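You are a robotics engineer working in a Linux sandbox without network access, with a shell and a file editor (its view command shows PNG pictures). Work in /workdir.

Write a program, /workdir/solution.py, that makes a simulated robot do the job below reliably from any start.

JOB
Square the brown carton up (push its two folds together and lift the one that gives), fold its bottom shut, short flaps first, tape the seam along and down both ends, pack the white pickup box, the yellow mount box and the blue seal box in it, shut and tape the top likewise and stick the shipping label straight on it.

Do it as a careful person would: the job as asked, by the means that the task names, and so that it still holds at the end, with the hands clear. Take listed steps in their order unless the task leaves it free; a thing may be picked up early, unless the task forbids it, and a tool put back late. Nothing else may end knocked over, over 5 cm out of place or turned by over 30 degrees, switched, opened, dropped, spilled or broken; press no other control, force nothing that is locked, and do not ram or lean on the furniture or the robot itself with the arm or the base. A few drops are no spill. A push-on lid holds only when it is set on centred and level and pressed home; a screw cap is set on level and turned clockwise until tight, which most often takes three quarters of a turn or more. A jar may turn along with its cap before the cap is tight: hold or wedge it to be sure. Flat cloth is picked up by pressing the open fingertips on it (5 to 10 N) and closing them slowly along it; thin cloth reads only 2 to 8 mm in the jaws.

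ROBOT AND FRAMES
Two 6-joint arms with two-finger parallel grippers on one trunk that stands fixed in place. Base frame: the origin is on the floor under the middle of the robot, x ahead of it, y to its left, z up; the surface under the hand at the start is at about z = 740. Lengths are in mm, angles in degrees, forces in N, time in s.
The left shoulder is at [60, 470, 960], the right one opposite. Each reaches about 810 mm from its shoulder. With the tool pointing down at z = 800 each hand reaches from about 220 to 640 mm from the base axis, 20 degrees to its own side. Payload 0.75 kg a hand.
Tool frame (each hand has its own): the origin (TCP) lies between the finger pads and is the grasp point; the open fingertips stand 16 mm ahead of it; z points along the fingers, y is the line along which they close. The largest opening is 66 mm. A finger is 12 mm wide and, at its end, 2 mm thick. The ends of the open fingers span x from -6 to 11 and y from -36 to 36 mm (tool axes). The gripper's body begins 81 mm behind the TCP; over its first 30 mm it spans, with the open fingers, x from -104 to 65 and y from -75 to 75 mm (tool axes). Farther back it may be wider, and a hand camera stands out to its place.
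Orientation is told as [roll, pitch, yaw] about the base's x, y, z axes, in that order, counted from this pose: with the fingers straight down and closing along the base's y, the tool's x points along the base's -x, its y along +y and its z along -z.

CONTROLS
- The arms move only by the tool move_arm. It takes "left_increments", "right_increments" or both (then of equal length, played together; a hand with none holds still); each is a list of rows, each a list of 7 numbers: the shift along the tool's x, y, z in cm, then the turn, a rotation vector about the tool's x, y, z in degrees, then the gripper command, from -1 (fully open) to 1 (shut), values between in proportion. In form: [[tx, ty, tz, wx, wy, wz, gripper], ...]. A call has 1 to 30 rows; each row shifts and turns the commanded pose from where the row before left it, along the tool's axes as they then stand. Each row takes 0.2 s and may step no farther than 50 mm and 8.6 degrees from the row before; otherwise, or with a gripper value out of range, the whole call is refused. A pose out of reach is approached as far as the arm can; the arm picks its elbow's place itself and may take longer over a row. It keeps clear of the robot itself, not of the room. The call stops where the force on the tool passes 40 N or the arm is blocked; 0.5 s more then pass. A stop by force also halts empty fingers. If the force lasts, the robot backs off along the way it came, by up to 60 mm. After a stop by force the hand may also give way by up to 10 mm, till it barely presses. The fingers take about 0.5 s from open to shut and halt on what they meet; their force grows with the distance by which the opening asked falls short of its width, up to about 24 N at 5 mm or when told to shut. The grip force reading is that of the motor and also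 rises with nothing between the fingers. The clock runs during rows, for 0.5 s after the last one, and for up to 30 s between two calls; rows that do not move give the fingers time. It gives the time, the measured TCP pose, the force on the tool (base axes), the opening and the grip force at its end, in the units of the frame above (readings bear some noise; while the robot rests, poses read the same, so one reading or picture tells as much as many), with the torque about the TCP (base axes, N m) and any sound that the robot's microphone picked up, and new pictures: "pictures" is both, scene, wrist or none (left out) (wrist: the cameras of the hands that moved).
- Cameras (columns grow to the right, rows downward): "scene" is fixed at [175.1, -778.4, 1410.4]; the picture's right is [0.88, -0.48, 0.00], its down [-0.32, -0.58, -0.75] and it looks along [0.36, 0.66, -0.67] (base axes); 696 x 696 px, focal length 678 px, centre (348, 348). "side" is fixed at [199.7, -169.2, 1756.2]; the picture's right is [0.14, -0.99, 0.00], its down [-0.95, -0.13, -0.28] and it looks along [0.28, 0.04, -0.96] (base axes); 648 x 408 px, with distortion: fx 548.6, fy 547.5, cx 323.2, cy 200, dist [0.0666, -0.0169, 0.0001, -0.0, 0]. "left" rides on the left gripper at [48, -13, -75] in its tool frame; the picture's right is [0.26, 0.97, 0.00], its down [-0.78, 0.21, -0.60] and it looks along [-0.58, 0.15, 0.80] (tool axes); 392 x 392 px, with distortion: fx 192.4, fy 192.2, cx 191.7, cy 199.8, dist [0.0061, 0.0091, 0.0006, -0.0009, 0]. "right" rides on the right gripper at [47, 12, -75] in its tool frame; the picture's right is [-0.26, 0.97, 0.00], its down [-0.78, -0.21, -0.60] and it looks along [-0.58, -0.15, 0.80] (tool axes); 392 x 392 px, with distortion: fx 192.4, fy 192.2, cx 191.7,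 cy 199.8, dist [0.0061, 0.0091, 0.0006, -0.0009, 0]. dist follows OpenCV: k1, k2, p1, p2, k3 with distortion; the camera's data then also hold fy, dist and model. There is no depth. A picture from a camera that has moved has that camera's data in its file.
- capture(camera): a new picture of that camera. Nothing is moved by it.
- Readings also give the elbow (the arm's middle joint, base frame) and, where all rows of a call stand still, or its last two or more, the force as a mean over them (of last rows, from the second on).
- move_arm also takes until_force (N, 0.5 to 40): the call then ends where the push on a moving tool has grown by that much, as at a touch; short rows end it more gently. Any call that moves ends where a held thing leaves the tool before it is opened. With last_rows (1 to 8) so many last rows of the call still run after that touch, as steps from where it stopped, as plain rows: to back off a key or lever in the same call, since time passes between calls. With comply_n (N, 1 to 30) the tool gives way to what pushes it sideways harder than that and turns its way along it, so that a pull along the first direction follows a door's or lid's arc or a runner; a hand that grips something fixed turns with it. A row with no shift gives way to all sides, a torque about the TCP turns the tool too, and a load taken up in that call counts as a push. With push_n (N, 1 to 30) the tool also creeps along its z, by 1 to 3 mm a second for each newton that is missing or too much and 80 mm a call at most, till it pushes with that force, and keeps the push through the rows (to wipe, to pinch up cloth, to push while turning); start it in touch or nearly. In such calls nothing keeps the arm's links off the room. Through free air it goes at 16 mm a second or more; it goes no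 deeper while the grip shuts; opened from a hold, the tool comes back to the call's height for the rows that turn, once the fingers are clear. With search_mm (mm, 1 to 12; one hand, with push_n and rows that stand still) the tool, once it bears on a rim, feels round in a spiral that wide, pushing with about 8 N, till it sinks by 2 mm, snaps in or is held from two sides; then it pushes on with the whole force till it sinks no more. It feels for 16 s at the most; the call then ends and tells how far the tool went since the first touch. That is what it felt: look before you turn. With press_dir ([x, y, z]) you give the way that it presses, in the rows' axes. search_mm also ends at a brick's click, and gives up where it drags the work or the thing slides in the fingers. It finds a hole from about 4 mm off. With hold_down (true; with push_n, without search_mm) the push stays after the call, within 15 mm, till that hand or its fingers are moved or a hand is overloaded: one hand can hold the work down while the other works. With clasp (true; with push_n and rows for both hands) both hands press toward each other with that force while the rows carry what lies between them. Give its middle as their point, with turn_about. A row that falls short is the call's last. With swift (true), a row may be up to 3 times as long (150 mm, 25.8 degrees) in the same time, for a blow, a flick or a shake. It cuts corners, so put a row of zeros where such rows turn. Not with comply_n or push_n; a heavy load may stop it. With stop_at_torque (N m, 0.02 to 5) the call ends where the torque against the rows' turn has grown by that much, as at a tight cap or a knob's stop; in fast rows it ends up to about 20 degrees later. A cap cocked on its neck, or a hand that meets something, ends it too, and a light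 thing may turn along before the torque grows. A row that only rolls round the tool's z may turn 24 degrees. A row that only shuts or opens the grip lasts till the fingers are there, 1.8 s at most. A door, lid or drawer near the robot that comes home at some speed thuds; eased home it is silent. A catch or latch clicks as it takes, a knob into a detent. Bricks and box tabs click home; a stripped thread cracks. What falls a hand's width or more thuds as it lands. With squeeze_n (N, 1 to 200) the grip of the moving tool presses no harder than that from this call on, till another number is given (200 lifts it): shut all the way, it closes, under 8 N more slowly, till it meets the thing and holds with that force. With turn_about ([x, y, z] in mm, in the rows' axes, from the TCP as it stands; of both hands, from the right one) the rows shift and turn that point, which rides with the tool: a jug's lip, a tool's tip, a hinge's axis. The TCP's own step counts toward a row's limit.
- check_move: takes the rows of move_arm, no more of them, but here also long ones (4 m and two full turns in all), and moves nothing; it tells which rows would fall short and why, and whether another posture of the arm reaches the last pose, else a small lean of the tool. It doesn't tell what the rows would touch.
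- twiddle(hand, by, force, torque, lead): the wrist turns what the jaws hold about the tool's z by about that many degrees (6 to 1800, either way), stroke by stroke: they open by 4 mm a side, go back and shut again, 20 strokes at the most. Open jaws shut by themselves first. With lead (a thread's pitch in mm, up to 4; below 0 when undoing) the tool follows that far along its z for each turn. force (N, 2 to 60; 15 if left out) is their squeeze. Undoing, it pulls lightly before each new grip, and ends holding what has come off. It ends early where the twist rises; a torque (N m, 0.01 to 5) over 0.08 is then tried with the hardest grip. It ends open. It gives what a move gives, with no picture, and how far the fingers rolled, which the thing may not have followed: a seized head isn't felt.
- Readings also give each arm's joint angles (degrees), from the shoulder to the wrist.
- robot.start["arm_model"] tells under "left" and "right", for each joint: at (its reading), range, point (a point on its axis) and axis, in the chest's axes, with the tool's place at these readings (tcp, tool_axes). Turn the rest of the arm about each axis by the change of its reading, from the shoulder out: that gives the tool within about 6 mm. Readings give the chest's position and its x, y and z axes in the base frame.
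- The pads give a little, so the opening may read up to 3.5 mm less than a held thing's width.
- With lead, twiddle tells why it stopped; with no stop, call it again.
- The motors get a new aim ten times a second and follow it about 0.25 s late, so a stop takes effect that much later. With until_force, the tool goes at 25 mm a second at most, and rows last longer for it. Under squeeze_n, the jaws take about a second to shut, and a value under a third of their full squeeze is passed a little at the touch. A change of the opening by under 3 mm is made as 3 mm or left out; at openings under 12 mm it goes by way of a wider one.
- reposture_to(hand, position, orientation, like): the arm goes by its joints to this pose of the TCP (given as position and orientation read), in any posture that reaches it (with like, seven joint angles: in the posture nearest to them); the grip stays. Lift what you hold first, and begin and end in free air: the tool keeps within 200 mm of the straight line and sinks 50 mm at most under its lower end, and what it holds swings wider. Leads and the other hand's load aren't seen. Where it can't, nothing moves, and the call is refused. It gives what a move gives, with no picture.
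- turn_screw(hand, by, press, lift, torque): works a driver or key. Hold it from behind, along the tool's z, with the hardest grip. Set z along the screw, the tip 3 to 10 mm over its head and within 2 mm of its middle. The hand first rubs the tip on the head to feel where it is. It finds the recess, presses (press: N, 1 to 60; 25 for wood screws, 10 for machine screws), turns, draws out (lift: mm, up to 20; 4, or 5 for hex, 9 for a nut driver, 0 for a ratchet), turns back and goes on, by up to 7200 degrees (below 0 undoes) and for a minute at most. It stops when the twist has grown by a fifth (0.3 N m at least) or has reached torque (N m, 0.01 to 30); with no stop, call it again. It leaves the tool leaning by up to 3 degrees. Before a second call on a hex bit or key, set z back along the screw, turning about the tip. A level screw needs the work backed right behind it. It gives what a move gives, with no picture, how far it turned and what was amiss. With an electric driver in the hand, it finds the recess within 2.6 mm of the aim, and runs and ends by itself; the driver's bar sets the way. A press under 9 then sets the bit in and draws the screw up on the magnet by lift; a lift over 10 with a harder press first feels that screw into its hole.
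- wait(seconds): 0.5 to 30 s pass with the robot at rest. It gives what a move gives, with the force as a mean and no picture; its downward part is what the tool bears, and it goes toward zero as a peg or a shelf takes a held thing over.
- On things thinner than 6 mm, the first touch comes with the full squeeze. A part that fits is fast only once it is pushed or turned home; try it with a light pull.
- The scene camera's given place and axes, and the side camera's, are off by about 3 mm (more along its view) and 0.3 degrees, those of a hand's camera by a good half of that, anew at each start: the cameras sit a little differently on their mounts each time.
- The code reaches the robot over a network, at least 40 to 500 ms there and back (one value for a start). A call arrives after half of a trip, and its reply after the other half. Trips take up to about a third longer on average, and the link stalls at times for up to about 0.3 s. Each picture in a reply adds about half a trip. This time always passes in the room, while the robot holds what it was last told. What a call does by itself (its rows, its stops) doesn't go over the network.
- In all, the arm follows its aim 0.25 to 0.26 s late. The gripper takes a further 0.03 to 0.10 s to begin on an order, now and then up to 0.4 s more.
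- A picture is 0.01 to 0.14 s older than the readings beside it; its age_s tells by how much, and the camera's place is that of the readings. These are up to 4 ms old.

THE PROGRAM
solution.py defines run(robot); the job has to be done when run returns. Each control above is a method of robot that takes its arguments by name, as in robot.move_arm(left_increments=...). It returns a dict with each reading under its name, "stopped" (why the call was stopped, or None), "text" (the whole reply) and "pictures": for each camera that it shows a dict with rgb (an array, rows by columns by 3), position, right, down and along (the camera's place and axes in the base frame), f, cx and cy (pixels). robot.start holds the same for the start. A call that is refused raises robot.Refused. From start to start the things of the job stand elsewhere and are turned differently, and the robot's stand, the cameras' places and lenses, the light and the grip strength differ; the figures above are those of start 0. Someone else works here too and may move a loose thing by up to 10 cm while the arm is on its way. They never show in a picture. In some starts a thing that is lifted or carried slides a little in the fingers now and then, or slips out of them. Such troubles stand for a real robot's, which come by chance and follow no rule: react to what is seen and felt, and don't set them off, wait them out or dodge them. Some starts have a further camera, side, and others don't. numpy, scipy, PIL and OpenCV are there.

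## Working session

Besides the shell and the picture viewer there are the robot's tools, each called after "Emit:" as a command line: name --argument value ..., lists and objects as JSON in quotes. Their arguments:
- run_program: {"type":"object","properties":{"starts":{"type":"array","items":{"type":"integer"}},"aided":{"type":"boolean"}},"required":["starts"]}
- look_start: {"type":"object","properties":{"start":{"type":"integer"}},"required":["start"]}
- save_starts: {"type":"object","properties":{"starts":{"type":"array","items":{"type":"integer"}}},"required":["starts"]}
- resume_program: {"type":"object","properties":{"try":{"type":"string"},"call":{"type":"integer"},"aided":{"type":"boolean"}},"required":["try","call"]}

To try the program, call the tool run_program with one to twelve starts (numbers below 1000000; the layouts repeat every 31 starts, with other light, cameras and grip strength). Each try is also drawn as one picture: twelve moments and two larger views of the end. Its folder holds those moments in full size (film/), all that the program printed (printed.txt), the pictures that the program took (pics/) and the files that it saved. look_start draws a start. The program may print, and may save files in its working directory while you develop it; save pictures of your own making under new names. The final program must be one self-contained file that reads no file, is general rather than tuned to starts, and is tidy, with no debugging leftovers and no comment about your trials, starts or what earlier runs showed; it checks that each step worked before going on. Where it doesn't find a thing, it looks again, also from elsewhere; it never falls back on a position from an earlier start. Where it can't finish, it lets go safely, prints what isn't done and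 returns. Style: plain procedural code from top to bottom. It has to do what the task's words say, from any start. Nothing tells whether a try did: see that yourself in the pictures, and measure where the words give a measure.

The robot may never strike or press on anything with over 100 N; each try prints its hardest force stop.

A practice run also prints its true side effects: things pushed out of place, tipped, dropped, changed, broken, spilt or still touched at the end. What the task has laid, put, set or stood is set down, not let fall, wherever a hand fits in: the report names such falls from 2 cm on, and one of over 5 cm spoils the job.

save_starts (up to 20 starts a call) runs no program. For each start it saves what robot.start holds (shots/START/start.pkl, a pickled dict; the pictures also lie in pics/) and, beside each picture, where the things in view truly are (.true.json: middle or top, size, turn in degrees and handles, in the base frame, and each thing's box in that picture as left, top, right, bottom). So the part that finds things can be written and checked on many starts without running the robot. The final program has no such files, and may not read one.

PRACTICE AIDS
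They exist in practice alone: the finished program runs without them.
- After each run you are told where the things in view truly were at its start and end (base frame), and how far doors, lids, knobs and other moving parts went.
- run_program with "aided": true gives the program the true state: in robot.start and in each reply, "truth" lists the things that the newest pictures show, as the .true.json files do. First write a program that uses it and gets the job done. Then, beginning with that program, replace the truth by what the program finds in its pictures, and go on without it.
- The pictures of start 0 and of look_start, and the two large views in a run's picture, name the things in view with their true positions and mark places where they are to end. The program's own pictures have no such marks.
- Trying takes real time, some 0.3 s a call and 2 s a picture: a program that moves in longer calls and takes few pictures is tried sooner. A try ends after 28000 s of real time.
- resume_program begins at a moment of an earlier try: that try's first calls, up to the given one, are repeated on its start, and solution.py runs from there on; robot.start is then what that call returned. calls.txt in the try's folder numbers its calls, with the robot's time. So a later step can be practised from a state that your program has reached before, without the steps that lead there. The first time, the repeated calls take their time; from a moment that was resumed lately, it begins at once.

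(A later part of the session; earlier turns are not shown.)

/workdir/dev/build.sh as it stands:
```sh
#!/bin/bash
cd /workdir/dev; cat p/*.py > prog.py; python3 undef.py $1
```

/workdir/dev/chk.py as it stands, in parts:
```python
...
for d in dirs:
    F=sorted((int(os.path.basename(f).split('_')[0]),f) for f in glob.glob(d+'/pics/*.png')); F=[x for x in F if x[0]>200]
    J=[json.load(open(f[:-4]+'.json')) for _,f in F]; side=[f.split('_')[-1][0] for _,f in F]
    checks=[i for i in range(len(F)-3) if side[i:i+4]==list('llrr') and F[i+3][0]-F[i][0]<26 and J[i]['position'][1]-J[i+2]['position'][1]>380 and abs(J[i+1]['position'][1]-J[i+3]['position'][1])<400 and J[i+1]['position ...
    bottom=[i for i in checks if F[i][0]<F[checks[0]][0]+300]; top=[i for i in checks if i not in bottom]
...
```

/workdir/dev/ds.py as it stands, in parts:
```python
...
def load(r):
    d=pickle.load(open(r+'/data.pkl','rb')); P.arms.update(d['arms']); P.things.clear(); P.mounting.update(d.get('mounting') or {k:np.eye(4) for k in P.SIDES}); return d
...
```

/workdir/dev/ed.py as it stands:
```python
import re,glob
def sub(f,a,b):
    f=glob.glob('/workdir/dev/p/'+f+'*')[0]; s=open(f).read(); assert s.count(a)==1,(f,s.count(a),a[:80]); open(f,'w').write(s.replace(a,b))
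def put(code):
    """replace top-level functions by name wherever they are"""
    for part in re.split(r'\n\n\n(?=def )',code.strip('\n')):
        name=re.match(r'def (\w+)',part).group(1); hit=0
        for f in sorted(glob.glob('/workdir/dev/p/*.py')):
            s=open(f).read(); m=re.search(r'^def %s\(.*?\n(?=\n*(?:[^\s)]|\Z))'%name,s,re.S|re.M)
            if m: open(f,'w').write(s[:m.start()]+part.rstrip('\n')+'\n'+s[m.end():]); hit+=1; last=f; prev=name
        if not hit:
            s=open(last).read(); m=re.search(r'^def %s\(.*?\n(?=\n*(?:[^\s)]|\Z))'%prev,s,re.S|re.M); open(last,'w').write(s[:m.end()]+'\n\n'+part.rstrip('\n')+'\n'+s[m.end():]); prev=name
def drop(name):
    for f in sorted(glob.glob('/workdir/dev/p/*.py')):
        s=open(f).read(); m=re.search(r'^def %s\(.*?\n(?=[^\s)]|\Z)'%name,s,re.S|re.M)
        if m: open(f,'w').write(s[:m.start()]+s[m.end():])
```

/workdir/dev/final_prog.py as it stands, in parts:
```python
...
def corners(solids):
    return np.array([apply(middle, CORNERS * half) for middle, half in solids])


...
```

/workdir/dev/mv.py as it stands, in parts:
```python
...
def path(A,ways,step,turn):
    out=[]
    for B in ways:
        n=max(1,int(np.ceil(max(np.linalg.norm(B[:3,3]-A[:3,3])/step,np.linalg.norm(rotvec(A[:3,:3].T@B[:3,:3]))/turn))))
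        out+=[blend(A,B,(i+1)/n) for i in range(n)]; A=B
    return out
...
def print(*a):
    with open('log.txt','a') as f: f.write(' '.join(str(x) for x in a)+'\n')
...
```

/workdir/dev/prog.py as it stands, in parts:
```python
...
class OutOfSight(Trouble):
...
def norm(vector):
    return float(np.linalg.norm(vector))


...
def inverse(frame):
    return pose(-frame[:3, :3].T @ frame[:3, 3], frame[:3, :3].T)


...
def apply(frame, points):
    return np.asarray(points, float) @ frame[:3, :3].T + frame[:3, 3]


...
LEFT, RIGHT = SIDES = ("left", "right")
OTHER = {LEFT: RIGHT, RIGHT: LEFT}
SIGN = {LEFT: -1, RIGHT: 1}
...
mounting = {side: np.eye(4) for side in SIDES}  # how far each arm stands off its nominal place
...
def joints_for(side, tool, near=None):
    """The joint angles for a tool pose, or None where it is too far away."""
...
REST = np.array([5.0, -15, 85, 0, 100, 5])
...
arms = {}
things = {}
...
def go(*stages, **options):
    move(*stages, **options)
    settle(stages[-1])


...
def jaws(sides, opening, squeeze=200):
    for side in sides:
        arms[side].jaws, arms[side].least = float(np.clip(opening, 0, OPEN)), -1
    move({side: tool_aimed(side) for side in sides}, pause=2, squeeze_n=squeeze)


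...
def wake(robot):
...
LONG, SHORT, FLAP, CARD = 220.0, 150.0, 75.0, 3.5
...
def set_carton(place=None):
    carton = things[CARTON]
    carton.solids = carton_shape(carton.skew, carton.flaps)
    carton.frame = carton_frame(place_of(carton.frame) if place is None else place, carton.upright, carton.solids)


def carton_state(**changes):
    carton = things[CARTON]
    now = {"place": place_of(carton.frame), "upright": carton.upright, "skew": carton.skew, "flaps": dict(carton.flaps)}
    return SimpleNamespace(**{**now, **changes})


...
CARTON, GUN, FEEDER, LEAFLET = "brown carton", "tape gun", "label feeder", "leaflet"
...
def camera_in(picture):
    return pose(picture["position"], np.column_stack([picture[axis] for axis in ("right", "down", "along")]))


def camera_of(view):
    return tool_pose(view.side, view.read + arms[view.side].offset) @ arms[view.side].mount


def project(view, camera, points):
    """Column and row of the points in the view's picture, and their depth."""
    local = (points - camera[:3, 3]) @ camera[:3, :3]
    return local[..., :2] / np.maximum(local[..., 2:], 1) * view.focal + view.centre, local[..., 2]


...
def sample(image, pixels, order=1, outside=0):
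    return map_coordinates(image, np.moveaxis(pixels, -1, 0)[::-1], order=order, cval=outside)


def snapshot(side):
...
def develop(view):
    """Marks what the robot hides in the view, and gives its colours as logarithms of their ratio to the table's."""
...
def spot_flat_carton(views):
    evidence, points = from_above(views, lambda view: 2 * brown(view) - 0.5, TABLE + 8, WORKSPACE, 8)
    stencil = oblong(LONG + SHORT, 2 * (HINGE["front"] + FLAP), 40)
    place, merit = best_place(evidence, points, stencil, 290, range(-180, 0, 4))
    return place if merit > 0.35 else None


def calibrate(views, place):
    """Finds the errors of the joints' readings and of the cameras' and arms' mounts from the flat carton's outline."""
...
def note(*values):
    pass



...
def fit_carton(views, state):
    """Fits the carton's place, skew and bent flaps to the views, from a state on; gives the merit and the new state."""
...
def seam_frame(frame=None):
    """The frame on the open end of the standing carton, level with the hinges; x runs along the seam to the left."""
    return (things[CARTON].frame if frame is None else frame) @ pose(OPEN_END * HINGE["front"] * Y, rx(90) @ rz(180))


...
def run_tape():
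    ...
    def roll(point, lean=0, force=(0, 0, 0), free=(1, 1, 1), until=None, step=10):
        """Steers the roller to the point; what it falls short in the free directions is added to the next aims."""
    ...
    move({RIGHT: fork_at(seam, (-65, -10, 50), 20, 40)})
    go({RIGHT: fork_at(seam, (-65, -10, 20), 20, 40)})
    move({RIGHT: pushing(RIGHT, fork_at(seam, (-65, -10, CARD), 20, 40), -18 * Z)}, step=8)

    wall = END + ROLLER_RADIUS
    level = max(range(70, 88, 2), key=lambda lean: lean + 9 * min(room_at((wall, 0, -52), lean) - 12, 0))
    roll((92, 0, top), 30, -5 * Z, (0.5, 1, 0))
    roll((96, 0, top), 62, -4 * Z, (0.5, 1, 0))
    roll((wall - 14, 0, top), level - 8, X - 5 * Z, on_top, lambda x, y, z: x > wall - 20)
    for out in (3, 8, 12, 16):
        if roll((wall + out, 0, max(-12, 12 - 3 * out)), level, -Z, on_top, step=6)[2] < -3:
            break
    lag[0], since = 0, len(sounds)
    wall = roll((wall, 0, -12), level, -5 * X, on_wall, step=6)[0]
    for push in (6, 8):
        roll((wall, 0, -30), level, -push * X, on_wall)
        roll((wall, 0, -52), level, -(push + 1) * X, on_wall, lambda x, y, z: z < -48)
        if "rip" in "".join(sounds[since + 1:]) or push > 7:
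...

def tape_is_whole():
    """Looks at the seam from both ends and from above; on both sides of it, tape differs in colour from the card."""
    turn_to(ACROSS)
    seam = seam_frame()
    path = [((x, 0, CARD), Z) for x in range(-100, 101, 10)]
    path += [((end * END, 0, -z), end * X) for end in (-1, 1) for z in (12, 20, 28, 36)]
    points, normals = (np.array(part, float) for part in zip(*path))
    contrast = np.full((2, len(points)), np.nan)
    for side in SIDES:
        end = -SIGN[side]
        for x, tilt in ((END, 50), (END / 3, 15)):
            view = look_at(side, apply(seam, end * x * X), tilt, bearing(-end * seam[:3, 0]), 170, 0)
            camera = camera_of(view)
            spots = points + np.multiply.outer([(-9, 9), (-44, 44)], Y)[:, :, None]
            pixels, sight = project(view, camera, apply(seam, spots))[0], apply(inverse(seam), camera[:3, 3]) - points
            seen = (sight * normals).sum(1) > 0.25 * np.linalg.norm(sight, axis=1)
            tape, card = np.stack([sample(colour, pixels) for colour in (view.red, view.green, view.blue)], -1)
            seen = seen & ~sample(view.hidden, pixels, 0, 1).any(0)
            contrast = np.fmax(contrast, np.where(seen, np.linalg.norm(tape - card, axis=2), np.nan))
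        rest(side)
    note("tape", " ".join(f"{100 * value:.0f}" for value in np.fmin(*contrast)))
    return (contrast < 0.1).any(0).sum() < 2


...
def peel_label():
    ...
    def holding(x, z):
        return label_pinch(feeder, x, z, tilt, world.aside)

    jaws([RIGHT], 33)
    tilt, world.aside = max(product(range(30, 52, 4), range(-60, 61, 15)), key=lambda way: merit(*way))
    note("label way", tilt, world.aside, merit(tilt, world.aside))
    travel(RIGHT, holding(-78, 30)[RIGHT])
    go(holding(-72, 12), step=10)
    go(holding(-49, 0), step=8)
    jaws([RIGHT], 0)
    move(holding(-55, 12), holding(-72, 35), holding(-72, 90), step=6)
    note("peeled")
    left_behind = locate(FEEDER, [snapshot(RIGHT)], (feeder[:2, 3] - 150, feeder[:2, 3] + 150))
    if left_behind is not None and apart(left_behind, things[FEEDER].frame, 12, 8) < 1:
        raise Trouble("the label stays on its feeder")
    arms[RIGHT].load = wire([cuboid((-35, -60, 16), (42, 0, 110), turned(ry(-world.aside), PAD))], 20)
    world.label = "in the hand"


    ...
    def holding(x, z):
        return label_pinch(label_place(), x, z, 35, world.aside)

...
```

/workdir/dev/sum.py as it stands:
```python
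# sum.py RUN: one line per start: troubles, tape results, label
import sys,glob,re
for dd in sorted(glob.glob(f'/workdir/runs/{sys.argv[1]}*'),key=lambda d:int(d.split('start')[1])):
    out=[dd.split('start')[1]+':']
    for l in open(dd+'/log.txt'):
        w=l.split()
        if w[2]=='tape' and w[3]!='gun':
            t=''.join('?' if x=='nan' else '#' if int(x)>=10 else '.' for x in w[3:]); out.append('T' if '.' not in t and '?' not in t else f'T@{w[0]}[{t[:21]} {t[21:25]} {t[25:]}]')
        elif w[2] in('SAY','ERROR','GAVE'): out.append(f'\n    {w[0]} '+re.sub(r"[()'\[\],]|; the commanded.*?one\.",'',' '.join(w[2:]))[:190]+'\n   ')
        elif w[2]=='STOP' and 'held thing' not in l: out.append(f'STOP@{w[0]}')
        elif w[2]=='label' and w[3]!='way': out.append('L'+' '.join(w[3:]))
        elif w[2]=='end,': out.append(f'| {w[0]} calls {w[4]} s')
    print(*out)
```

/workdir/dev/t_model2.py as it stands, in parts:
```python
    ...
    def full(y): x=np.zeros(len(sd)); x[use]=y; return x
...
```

View /tmp/a.png

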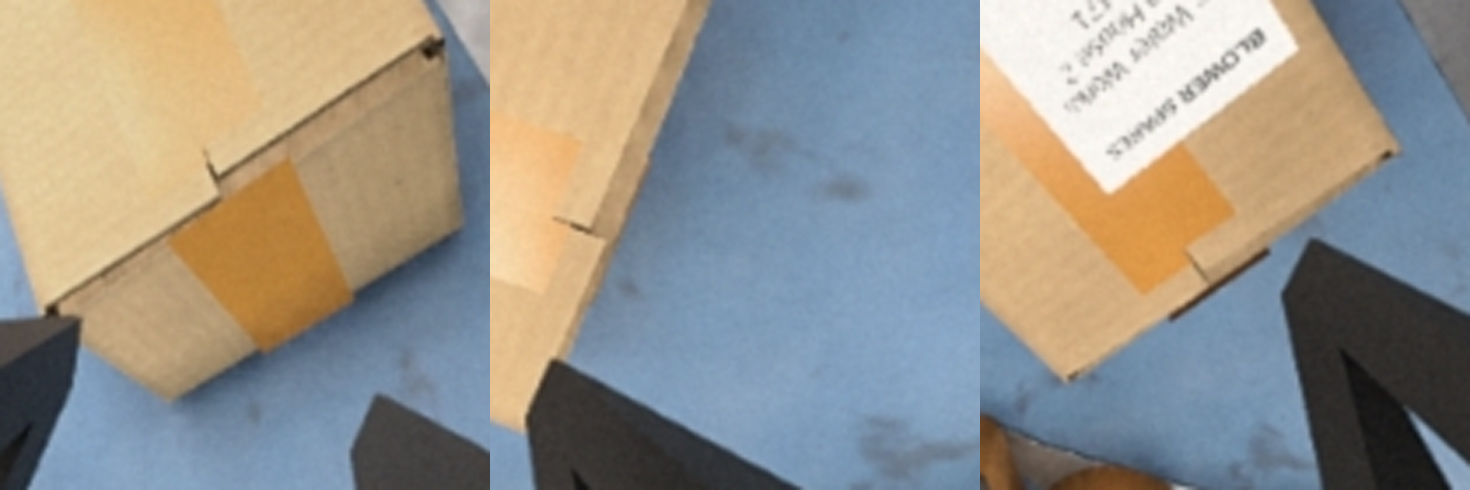

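```bash
cd /workdir
cat > dev/corners.py <<'E'
# corners.py RUN : zoom on the four taped corners of each try (last bottom check, last top check)
import sys,glob,cv2,json,numpy as np,os
rows=[]
for d in sorted(glob.glob(f'/workdir/runs/{sys.argv[1]}*'),key=lambda d:int(d.split('start')[1])):
    F=sorted((int(os.path.basename(f).split('_')[0]),f) for f in glob.glob(d+'/pics/*.png')); F=[x for x in F if x[0]>200 and 'scene' not in x[1]]
    J=[json.load(open(f[:-4]+'.json')) for _,f in F]; side=[f.split('_')[-1][0] for _,f in F]
    checks=[i for i in range(len(F)-3) if side[i:i+4]==list('llrr') and F[i+3][0]-F[i][0]<26 and J[i]['position'][1]-J[i+2]['position'][1]>380 and abs(J[i+1]['position'][1]-J[i+3]['position'][1])<400 and J[i+1]['position'][2]>J[i]['position'][2]-40 and abs(J[i]['position'][2]-J[i+2]['position'][2])<90]
    bottom=[i for i in checks if F[i][0]<F[checks[0]][0]+300]; top=[i for i in checks if i not in bottom]; row=[]
    for c in (bottom,top):
        for k,(x,y) in ((0,(185,104)),(2,(198,104))):
            im=cv2.resize(cv2.imread(F[c[-1]+k][1])[y-48:y+48,x-48:x+48],(185,185),interpolation=cv2.INTER_CUBIC).astype(np.float32)
            im=np.clip(im*min(2.0,190/np.median(im[...,2])),0,255).astype(np.uint8)
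            cv2.putText(im,d.split('start')[1]+' '+'BT'[c is top]+'far' *(k==0)+'near'*(k==2),(3,14),0,.5,(255,0,0),1); row.append(im)
    rows.append(np.hstack(row))
rows+=[0*rows[0]]*(len(rows)%2)
cv2.imwrite('/tmp/a.png',np.vstack([np.hstack(rows[i:i+2]) for i in range(0,len(rows),2)]))
E
python3 dev/corners.py 095; cp /tmp/a.png /tmp/b.png; python3 dev/corners.py 096
for r in 088 090 094; do python3 dev/sum.py $r | grep -o "T@[0-9]*\[[^]]*\]" | tr '\n' ' '; echo "| $r whole: $(python3 dev/sum.py $r | grep -ow T | wc -l)"; done
grep -h " tape [0-9n]" runs/09[04]*/log.txt | awk '{m=999;for(i=4;i<=NF;i++) if($i!="nan" && $i<m)m=$i; printf "%s ",m}'
```

```text
T@502[##################### #### ....] T@648[##################### #### ....] T@799[##################### #### ....] T@1303[##################### #### ....] T@997[#######.############# #### ....] | 088 whole: 23
T@543[##################### #### ....] | 090 whole: 23
| 094 whole: 24
54 24 51 44 28 29 40 49 50 35 36 36 38 42 35 34 1 13 33 36 33 47 50 48 52 50 50 47 48 56 37 35 35 38 39 44 35 53 41 55 49 44 12 28 31 40 41 
```

View /tmp/b.png

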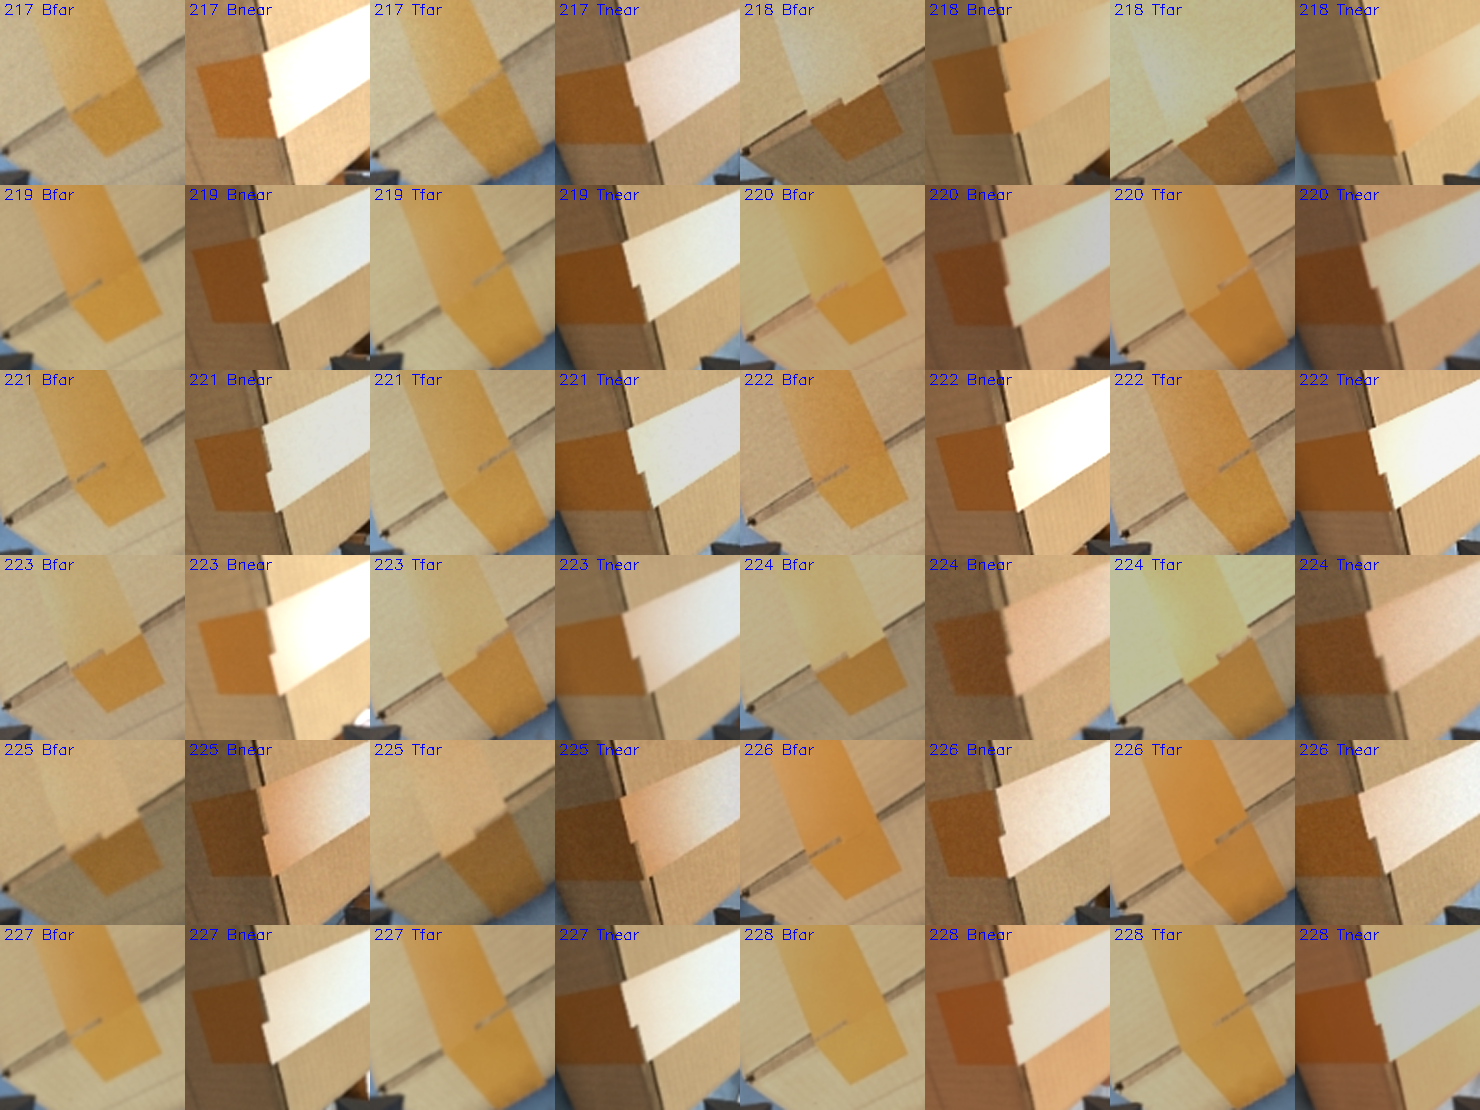

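View /tmp/a.png

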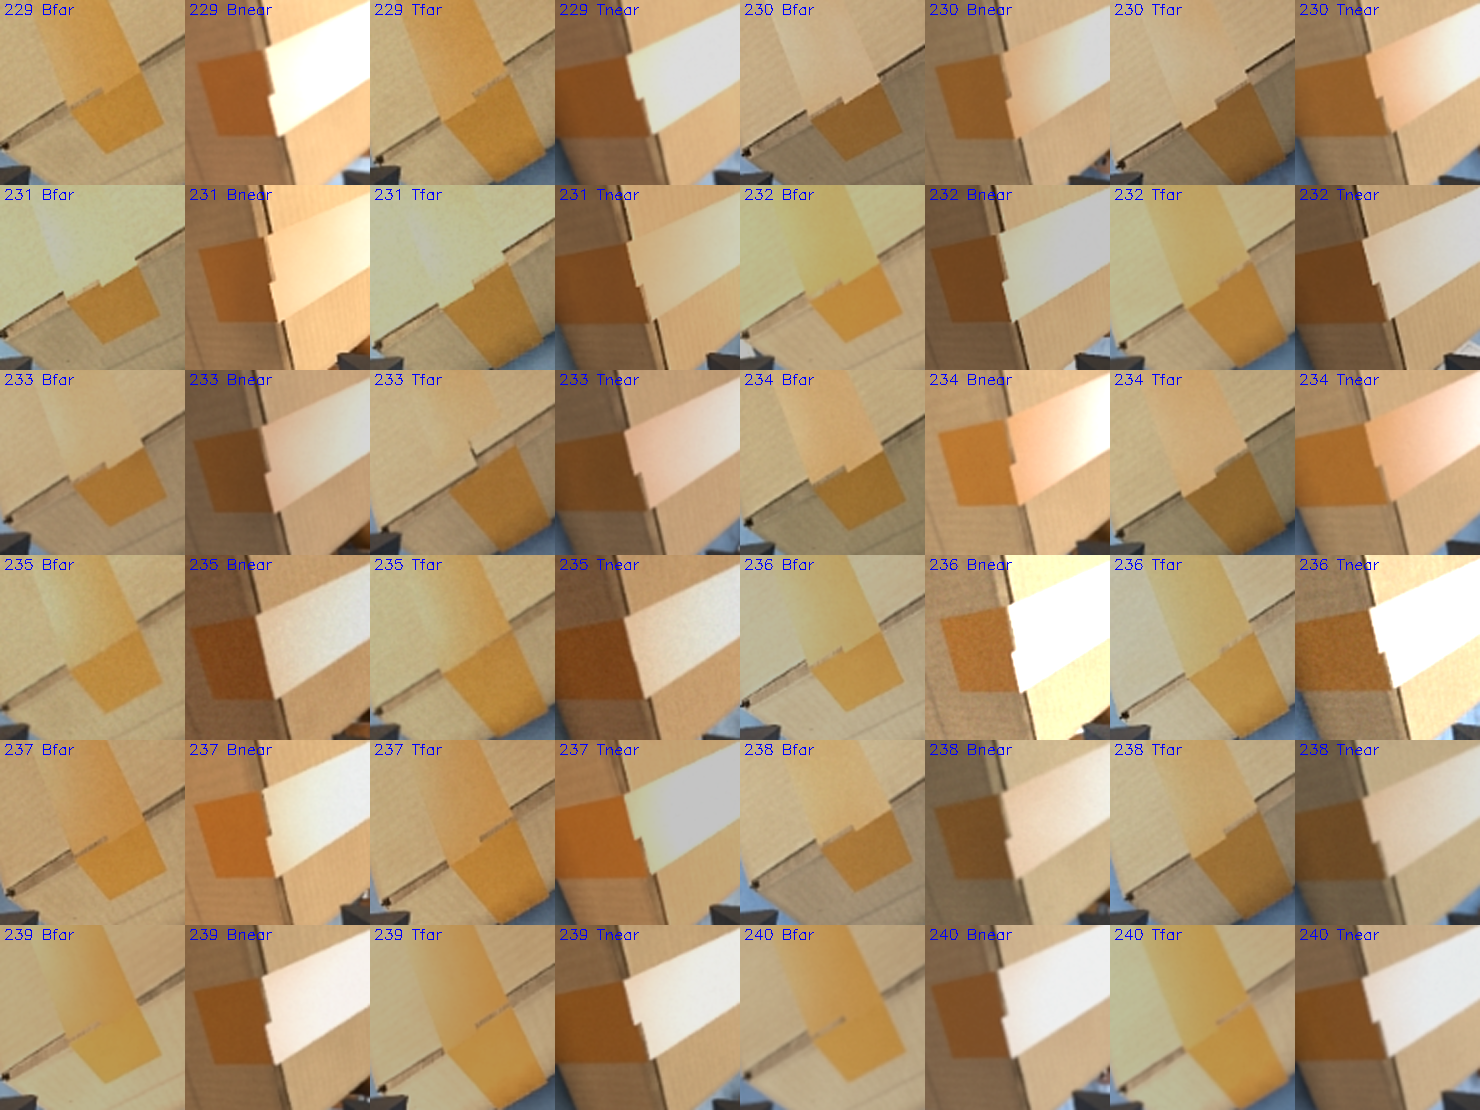

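```bash
cd /workdir; sed -n 140,225p dev/p/2_vision.py | grep -n "^def" ; grep -n "def measure_carton" -A42 dev/p/*.py | cut -d- -f3- | cut -c1-130; cat runs/096_start233/pics/1046_left.json; ls -la runs/09[04]_*/data.pkl | wc -l
```

```text
10:def fit(views, tint, scene, guess, spread, reaches=(14, 8, 4, 2.5)):
44:def fit_shape(views, tint, shape, guess, spread, **options):
50:def from_above(views, tint, height, area, cell):
65:def best_place(evidence, points, stencil, radius, yaws):
81:def oblong(length, width, rim):
dev/p/5_erect.py:49:def measure_carton(in_doubt=False):
    """Finds the carton anew with both hands' cameras, in the state that it should be in, or else in another one."""
    carton, views = things[CARTON], carton_views()
    states = [carton_state(), *carton.others]

    def best(starts):
        results = [fit_carton(views, start) for start in starts]
        return max(results, key=lambda result: result[0] + 0.03 * (result[1].upright == carton.upright))

    def sought(state):
        shifts = product(range(-90, 91, 30), range(-90, 91, 30), range(-40, 41, 20))
        return max((moved(state, shift) for shift in shifts), key=lambda start: overlap(views[:2], start))

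    merit, state = best(states if in_doubt else states[:1])
    if merit < 1.04:
        merit, state = best([*states, *map(sought, states)])
    if merit < 0.96:
        views += second_survey()
        evidence, points = from_above(views, lambda view: 2 * brown(view) - 0.5, TABLE + 80, WORKSPACE, 8)
        place, _ = best_place(evidence, points, oblong(LONG, SHORT, 40), 180, state.place[2] + np.arange(-90, 90, 10))
        states += [moved(other, place - other.place) for other in states]
        merit, state = best([state, *states, *map(sought, states)])
    note(CARTON, [*state.place, state.skew, *(a for a in state.flaps.values() if a < 75)], merit)
    if merit < 0.9:
        raise Trouble("the carton is not as expected")
    carton.upright, carton.skew, carton.flaps = state.upright, max(state.skew, FLAT), state.flaps
    carton.others, world.doubtful = [], []
    set_carton(state.place)


def pressing_flat(place, sides, lead):
    """Open fingertips on the flat carton; the hands stand side by side when it has turned by `lead` more."""
    frame, spacing = on_table(*place) @ pose(orientation=rz(lead)), 98 * (len(sides) - 1)
    tools = {side: leaning((SIGN[side] * spacing, -spacing / 4, 3.4 * CARD), 0, 90 + 20 * SIGN[side]) for side in sides}
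    return {side: eased(side, frame @ tool) for side, tool in tools.items()}


def drag(start, end, sides, lead):
    """Slides the flat carton over the table under the pressing fingertips."""
    stage = pressing_flat(start, sides, lead)
    jaws(sides, OPEN)
    bring({side: over(side, tool, 45) for side, tool in stage.items()})
    go(raised(stage, 12), step=12)
{"position": [373.7, 279.1, 1039.8], "right": [-0.8596, 0.3283, -0.3914], "down": [0.4085, 0.9018, -0.1406], "along": [0.3068, -0.2808, -0.9094], "f": 192.4, "cx": 191.7, "cy": 199.8, "fy": 192.2, "dist": [0.0061, 0.0091, 0.0006, -0.0009, 0], "model": "radial", "age_s": 0.117}24
```

Emit:
save_starts --starts '[233]'

```text
shots/233: start.pkl, pics/000_scene.true.json, pics/000_right.true.json, pics/000_left.true.json, pics/000_side.true.json
```

```bash
cd /workdir; cat > /tmp/mk.py <<'E'
import sys,glob,pickle,os,json; sys.path.insert(0,'/workdir/dev')
import numpy as np, cv2, prog as P
from types import SimpleNamespace as NS
out=[]
for dd in sorted(glob.glob('/workdir/runs/09[04]_*')):
    d=pickle.load(open(dd+'/data.pkl','rb'))
    vs=[v for v in d['views'] if v.tag=='tape_is_whole']
    out+=[dict(name=dd.split('/')[-1]+'@%d'%vs[i].call,views=vs[i:i+4],arms=d['arms'],mounting=d['mounting']) for i in range(0,len(vs),4) if len(vs[i:i+4])==4]
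# 233, rebuilt from its pictures
start=pickle.load(open('/workdir/shots/233/start.pkl','rb'))
P.wake(NS(start=start))
F=sorted((int(os.path.basename(f).split('_')[0]),f) for f in glob.glob('/workdir/runs/096_start233/pics/*.png')); F=[x for x in F if x[0]>0]
def view(f):
    side=f.split('_')[-1][:-4]; pic=json.load(open(f[:-4]+'.json')); pic['rgb']=cv2.imread(f)[...,::-1]
    P.arms[side].read=P.joints_for(side,P.mounting[side]@P.camera_in(pic)@P.inverse(P.arms[side].lens)); P.arms[P.OTHER[side]].read=P.REST.copy()
    P.ask=lambda *a,**k:{'pictures':{side:pic}}
    return P.snapshot(side)
views=[view(f) for _,f in F[:24]]
place,support=P.calibrate(views,P.spot_flat_carton(views)); print(place,support)
flaps={(w,e):90.0 for w in P.HINGE for e in(-1,1)}
P.things[P.CARTON]=NS(upright=True,skew=88.,flaps=flaps,others=[]); P.set_carton((392,9,-91))
k=[c for c,_ in F].index(1046); print([c for c,_ in F[k-2:k+4]])
m,st=P.fit_carton([view(f) for _,f in F[k-2:k]],P.carton_state()); print(m,st.place,st.skew)
P.things[P.CARTON].skew=st.skew; P.set_carton(st.place)
vs=[view(f) for _,f in F[k:k+4]]
for v in vs:
    v.carton=P.things[P.CARTON]
    for a in('colour','red','green','blue','hidden'): delattr(v,a)
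out.append(dict(name='233top',views=vs,arms=P.arms,mounting=P.mounting))
for o in out:
    for v in o['views']: v.truth=None
pickle.dump(out,open('/workdir/data/tape.pk','wb')); print(len(out))
E
python3 /tmp/mk.py
cat > dev/t_tape.py <<'E'
import sys,pickle; sys.path.insert(0,'/workdir/dev')
import numpy as np, prog as P
from prog import *
xs=[-108,-106,-104,-102,100,102,104,106,108,110]
for o in pickle.load(open('/workdir/data/tape.pk','rb')):
    P.arms.update(o['arms']); P.mounting.update(o['mounting']); P.things[CARTON]=o['views'][0].carton; seam=seam_frame()
    points=np.array([(x,0,CARD) for x in xs],float); C=[]
    for view in o['views']:
        develop(view); camera=camera_of(view)
        spots=points+np.multiply.outer([(-9,9),(-44,44)],Y)[:,:,None]
        pixels,sight=project(view,camera,apply(seam,spots))[0],apply(inverse(seam),camera[:3,3])-points
        seen=sight[:,2]>0.25*np.linalg.norm(sight,axis=1)
        tape,card=np.stack([sample(c,pixels) for c in (view.red,view.green,view.blue)],-1)
        C.append(np.where(seen&~sample(view.hidden,pixels,0,1).any(0),np.linalg.norm(tape-card,axis=2),np.nan))
    c=np.fmin(*np.fmax.reduce(C)); print('%-18s'%o['name'],' '.join('%3.0f'%(100*v) for v in c))
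print(np.round(100*np.array(C)).reshape(8,-1))
E
python3 dev/t_tape.py
```

```text
[ 503.06930296 -141.48256841  -77.244014  ] 0.9863767356562746
[1036, 1041, 1046, 1049, 1054, 1057]
1.122196282632333 [394.22308488   9.64463015 -90.64982958] 93.0926161221224
48
090_start13@500     51  52  52  56  76  76  76  82  87 103
090_start13@900     43  68  68  58  59  57  55  48  41  31
090_start14@498     64  65  51  61  51  52  55  75 105 104
090_start14@889     71  71  58  66  44  46  37  40  41  34
090_start16@664     30  33  32  29  55  55  56  62  66  83
090_start16@1091    53  43  40  40  37  33  26  20  33  42
090_start17@588     49  51  50  50  40  37  45  56  57  53
090_start18@478     62  62  60  57  49  46  54  50  34  49
090_start19@499     53  54  51  50  58  61  71  91  93  86
090_start19@896     66  69  53  37  35  39  43  33  25  65
090_start22@503     44  42  42  44  48  50  57  69  90  98
090_start22@893     56  60  57  56  36  35  38  32  34  34
090_start23@505     54  55  52  53  38  31  38  44  50  42
090_start23@932     68  70  54  50  43  44  47  35  39  43
090_start27@485     38  38  32  33  54  54  57  64  80 103
090_start27@883     54  51  45  38  49  45  39  26  27  35
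090_start29@530     50  45  44  47  11  11   7  23  39  57
090_start29@678     51  51  47  50  13   7  10  14  30  42
090_start29@1074    66  63  54  53  33  27  25  28  34  45
090_start6@506      35  36  35  35  68  69  70  73  81  90
090_start6@910      45  34  35  36  33  26  23  19  28  28
090_start7@607      50  50  53  52  58  51  40  55  59  53
090_start7@1004     80  74  57  55  54  54  56  57  48  50
094_start113@439    57  57  56  55  48  48  45  44  52  45
094_start113@844    57  58  58  56  56  55  47  38  37  48
094_start114@564    64  65  64  60  50  41  39  45  48  39
094_start114@961    68  59  63  64  50  50  52  47  37  40
094_start120@639    42  50  52  53  49  54  58  73  89 106
094_start120@1032   41  43  49  50  52  50  43  38  31  31
094_start125@482    59  59  59  58  68  67  67  67  74  84
094_start125@887    71  67  65  64  41  42  45  44  38  31
094_start131@467    56  56  54  56  43  47  49  51  56  44
094_start131@885    68  62  59  55  36  35  34  35  35  35
094_start132@568    39  40  40  38  53  47  53  61  60  68
094_start132@966    34  43  41  40  42  36  30  25  25  19
094_start138@473    42  40  41  43  57  61  74  84  95  78
094_start138@868    54  57  55  39  35  28  19  24  37  35
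094_start143@497    59  60  54  58  82  84  93 103 124 118
094_start143@893    67  68  59  47  41  44  44  45  35  40
094_start48@499     72  59  60  57  66  62  62  63  68  81
094_start48@895     66  64  67  59  49  46  43  34  36  36
094_start53@474     50  50  50  50  66  65  63  66  71  88
094_start53@879     57  56  52  45  23  24  28  81  50  23
094_start54@463     30  31  31  28  32  28  41  43  45  57
094_start54@886     54  50  45  29  31  29  24  32  84  70
094_start60@518     47  49  44  43  77  76  80  87 105 120
094_start60@922     56  56  49  52  44  44  43  39  39  41
233top              61  60  51  48   8  22  33  42  52  30
[[ nan  nan  nan  nan   6.   8.   8.   6.   4.   5.]
 [ nan  nan  nan  nan   5.   5.   4.   2.   2.  14.]
 [ 68.  71.  51.  39.   5.   4.   6.   8.   8.  18.]
 [ 59.  38.  16.  10.   6.   3.   3.   6.   4.   5.]
 [105.  58.  32.  28.   8.  22.  33.  42.  45.  33.]
 [ 26.  28.  29.  32.  83.  92.  97.  79.  52.  30.]
 [ 26.  33.  43.  48.   6.  10.  16.  38.  60.  67.]
 [ 61.  60.  59.  62. 120. 107.  76.  38.  24.  17.]]
```

```bash
cd /workdir; cat > dev/t_tape2.py <<'E'
import sys,pickle; sys.path.insert(0,'/workdir/dev')
import numpy as np, prog as P, cv2
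from prog import *
xs=np.array([-104,-102,-100,-90,0,90,96,98,100,102,104]); ims=[]
for o in pickle.load(open('/workdir/data/tape.pk','rb')):
    P.arms.update(o['arms']); P.mounting.update(o['mounting']); P.things[CARTON]=o['views'][0].carton; seam=seam_frame(); C=[]
    for view in o['views']:
        develop(view); camera=camera_of(view)
        spots=np.array([[(x,y,CARD) for x in xs] for y in range(-12,13)],float)
        px=project(view,camera,apply(seam,spots))[0]; g=sample(view.red,px); ok=~sample(view.hidden,px,0,1).any(0)
        dip=(np.minimum(g[:-8],g[8:])-g[4:-4]).max(0)
        near=(xs*(1 if view.side==LEFT else -1))>=0
        C.append(np.where(ok&near,dip,np.nan))
    c=np.fmax.reduce(C); print('%-18s'%o['name'],' '.join('%3.0f'%(100*v) for v in c)) if np.nanmax(c)>0.03 else None
    if 'start29' in o['name'] or '233' in o['name']:
        col=[]
        for v in o['views'][:2]:
            G=np.array([[(x,y,CARD) for x in np.arange(50,130,.25)] for y in np.arange(-35,35,.25)]); px=project(v,camera_of(v),apply(seam,G))[0].astype(np.float32)
            col.append(cv2.remap(v.rgb,px[...,0],px[...,1],cv2.INTER_CUBIC)[...,::-1].copy()); cv2.putText(col[-1],o['name'],(3,14),0,.5,(255,0,0),1); cv2.line(col[-1],(200,0),(200,25),(255,0,0))
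        ims.append(np.vstack(col))
cv2.imwrite('/tmp/a.png',np.hstack(ims))
E
python3 dev/t_tape2.py; dev/l 090_start29 roller 400 | awk '$1>400 && $1<680' | grep -E "roller \[(84|92|96|11[0-9]|12[0-9]|13[0-9]) " | cut -c1-80 | head -36
```

```text
090_start29@530      0   1   1   0   2   1  10  24  31  34  21
090_start29@678      1   1   0   0   1   5  12  24  29  30  20
094_start53@879      1   1   1   1   1   0   9  11  30  32  29
233top               0   1   0   0   1   1   8  11  24  35  28
466 826 roller [84 0 16] [87 1 17] [-11 3 0] rip, rip
472 833 roller [92 0 16] [88 3 17] [-9 1 0] 
473 836 roller [96 0 16] [87 3 15] [-6 -1 0] rip
474 838 roller [112 0 16] [108 -0 11] [-4 -1 0] rip
475 840 roller [128 0 3] [123 -1 10] [0 0 0] rip
476 841 roller [134 0 -12] [129 -2 6] [3 1 0] 
477 842 roller [138 0 -12] [138 -1 6] [3 2 0] 
479 845 roller [126 0 -12] [102 1 1] [0 1 -9] 
482 849 roller [114 0 -50] [128 -0 -63] [0 1 8] 
615 1098 roller [84 0 22] [88 -0 22] [-7 2 0] rip
620 1105 roller [92 0 22] [92 1 21] [-7 1 0] 
621 1108 roller [96 0 22] [91 3 17] [-5 -1 0] rip
622 1110 roller [112 0 22] [111 2 14] [-5 -2 0] 
623 1112 roller [128 0 3] [121 -3 13] [1 -0 0] 
624 1113 roller [134 0 -12] [136 -2 -12] [-1 1 0] 
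625 1115 roller [126 0 -12] [134 0 -17] [0 1 3] snap, rip
626 1116 roller [134 0 -30] [134 -1 -27] [0 2 1] 
627 1117 roller [134 0 -52] [134 -1 -53] [0 2 2] rip
```

View /tmp/a.png

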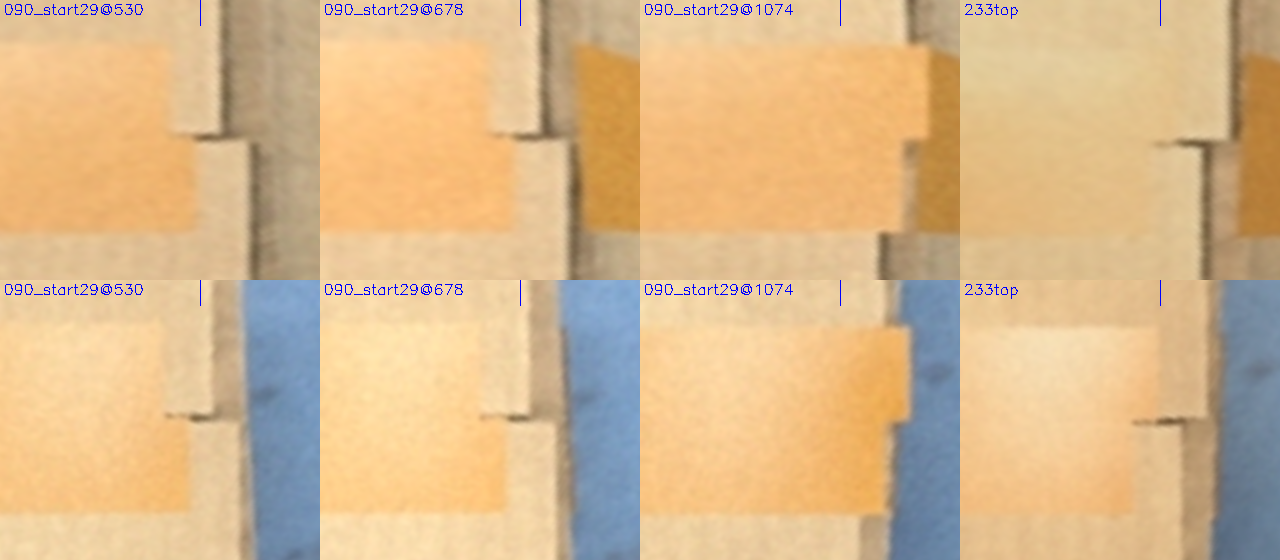

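```bash
cd /workdir
cat > /tmp/fc.py <<'E'
import glob,re,sys
for d in sorted(glob.glob('/workdir/runs/'+sys.argv[1]+'*')):
    line=None
    for l in open(d+'/log.txt'):
        m=re.match(r'(\d+) \d+ roller \[(\S+) \S+ (\S+)\] \[(\S+) \S+ (\S+)\] \[.*?\] ?(.*)',l)
        if not m: continue
        c,x,z,rx,rz,s=m.groups(); x=int(x); z=int(z); t=('r' if 'rip' in s else '')+('s' if 'snap' in s else '')
        if x==84: line=f'{d[-11:].replace("start","")[-7:]:>7}@{c:<4} {rx},{rz}{t}'
        elif line and x!=92:
            if z<=-28: print(line); line=None
            else: line+=f' |{x}:{rx},{rz}{t}'
E
python3 /tmp/fc.py 094; python3 /tmp/fc.py 090_start29
```

```text
 94_113@375  88,16r |96:86,16 |112:111,12r |128:130,4 |134:131,-11 |126:130,-12r
 94_113@778  85,13r |96:89,13 |112:112,10r |128:129,1 |134:130,-12 |126:129,-13r
 94_114@501  84,16r |96:86,17 |112:111,13r |128:130,1 |134:130,-13 |126:129,-13r
 94_114@897  88,14r |96:88,15 |112:111,12r |128:127,0 |134:131,-12 |126:127,-13r
 94_120@574  91,14r |96:87,15 |112:119,8r |128:124,4 |134:128,-10 |126:127,-11r
 94_120@968  87,16r |96:91,14 |112:111,12r |128:127,5 |134:134,-12 |126:133,-16r
 94_125@420  92,13r |96:84,15 |112:109,12r |128:126,3 |134:130,-12 |126:128,-14r
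 94_125@821  89,10r |96:86,12 |112:110,10r |128:127,1 |134:131,-12 |126:127,-14r
 94_131@402  87,18r |96:87,16 |112:110,14r |128:131,3 |134:131,-13 |126:130,-14r
 94_131@820  86,16r |96:89,14 |112:110,12r |128:130,2 |134:132,-13 |126:131,-18r
 94_132@408  87,10 |96:97,11 |112:115,11 |128:129,4 |134:132,-11 |126:129,-14
 94_132@506  85,13r |96:89,14 |112:112,12r |128:128,1 |134:129,-12 |126:128,-13r
 94_132@901  89,11r |96:87,12 |112:110,11r |128:127,1 |134:131,-11 |126:127,-14r
 94_138@410  91,19r |96:87,18 |112:110,14r |128:129,6 |134:133,-11 |126:133,-12r
 94_138@805  83,20r |96:91,17 |112:113,15r |128:130,6 |134:135,-10 |126:134,-11r
 94_143@434  87,17r |96:88,16 |112:111,14r |128:128,5 |134:132,-11 |126:131,-13r
 94_143@829  87,15r |96:89,13 |112:111,11r |128:128,1 |134:131,-13 |126:130,-12r
 094_48@436  85,12r |96:88,13 |112:113,11r |128:126,4 |134:131,-10 |126:130,-11r
 094_48@830  88,13r |96:88,14 |112:110,11r |128:129,3 |134:132,-11 |126:131,-13r
 094_53@412  90,17r |96:87,16 |112:113,13r |128:126,8 |134:132,-10 |126:130,-15r
 094_53@814  90,20r |96:91,16 |112:111,13 |128:123,12 |134:137,-13 |126:136,-20rs
 094_54@399  87,15r |96:87,14 |112:112,11r |128:128,0 |134:130,-12 |126:127,-13r
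 094_54@820  87,16r |96:87,14r |112:111,12r |128:123,11 |134:140,-12 |126:135,-14r
 094_60@453  88,15r |96:89,15 |112:112,12r |128:127,4 |134:132,-10 |126:130,-14r
 094_60@858  92,13r |96:88,13 |112:111,10r |128:126,2 |134:131,-11 |126:129,-12r
 090_29@466  87,17r |96:87,15r |112:108,11r |128:123,10r |134:129,6 |138:138,6 |142:146,2 |126:102,1
 090_29@615  88,22r |96:91,17r |112:111,14 |128:121,13 |134:136,-12 |126:134,-17rs
 090_29@1008 88,14r |96:89,12 |112:112,10r |128:127,5 |134:133,-11 |126:132,-13r
```

```bash
cd /workdir/dev; cat > /tmp/e.py <<'E'
from ed import *
sub('7','''    roll((wall - 14, 0, top), level - 8, X - 5 * Z, on_top, lambda x, y, z: x > wall - 20)
''','''    roll((wall - 8, 0, top), level - 8, X - 5 * Z, on_top, lambda x, y, z: x > wall - 12)
''')
sub('7','''def tape_is_whole():
    """Looks at the seam from both ends and from above; on both sides of it, tape differs in colour from the card."""
''','''def seam_shows(view, end):
    """Whether the view shows the dark line of a bare seam just before this end."""
    across = apply(seam_frame(), [[(end * x, y, CARD) for x in (98, 102)] for y in range(-12, 13)])
    pixels = project(view, camera_of(view), across)[0]
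    shade = sample(view.red, pixels)
    line = np.minimum(shade[:-8], shade[8:]) - shade[4:-4]
    note("line", end, line.max())
    return line.max() > 0.15 and not sample(view.hidden, pixels, 0, 1).any()


def tape_is_whole():
    """Looks at the seam from both ends and from above; on both sides of it, tape differs in colour from the card."""
''')
sub('7','''    contrast = np.full((2, len(points)), np.nan)
''','''    contrast, bare = np.full((2, len(points)), np.nan), False
''')
sub('7','''            contrast = np.fmax(contrast, np.where(seen, np.linalg.norm(tape - card, axis=2), np.nan))
''','''            contrast = np.fmax(contrast, np.where(seen, np.linalg.norm(tape - card, axis=2), np.nan))
            bare |= seam_shows(view, end)
''')
sub('7','''    return (contrast < 0.1).any(0).sum() < 2
''','''    return not bare and (contrast < 0.1).any(0).sum() < 2
''')
sub('8','''    go(holding(-49, 0), step=8)
    jaws([RIGHT], 0)
''','''    go(holding(-49, 0), step=8)
    jaws([RIGHT], 0, 18)
''')
E
PYTHONPATH=. python3 /tmp/e.py; ./build.sh x
cat > /tmp/t.py <<'E'
import sys,pickle; sys.path.insert(0,'/workdir/dev')
import prog as P
n=0
for o in pickle.load(open('/workdir/data/tape.pk','rb')):
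    P.arms.update(o['arms']); P.mounting.update(o['mounting']); P.things[P.CARTON]=o['views'][0].carton; n+=1
    r=[bool(P.seam_shows(P.develop(v),-P.SIGN[v.side])) for v in o['views']]
    if any(r): print(o['name'],r)
print(n,'checks', P.SIGN)
E
python3 /tmp/t.py; cat full.py; cp full.py ../solution.py
```

```text
unused ['box_look', 'run', 'standing']
long []
090_start29@530 [True, True, False, False]
090_start29@678 [True, True, False, False]
094_start53@879 [False, True, False, False]
233top [False, True, False, False]
48 checks {'left': -1, 'right': 1}
import sys; sys.path.insert(0,'/workdir/dev')
from h import *
@guard
def run(robot):
    D['scene']={P.CARTON,'held','packed','peeled','laid','tape'}
    P.wake(robot); steps(0); scene('end')
```

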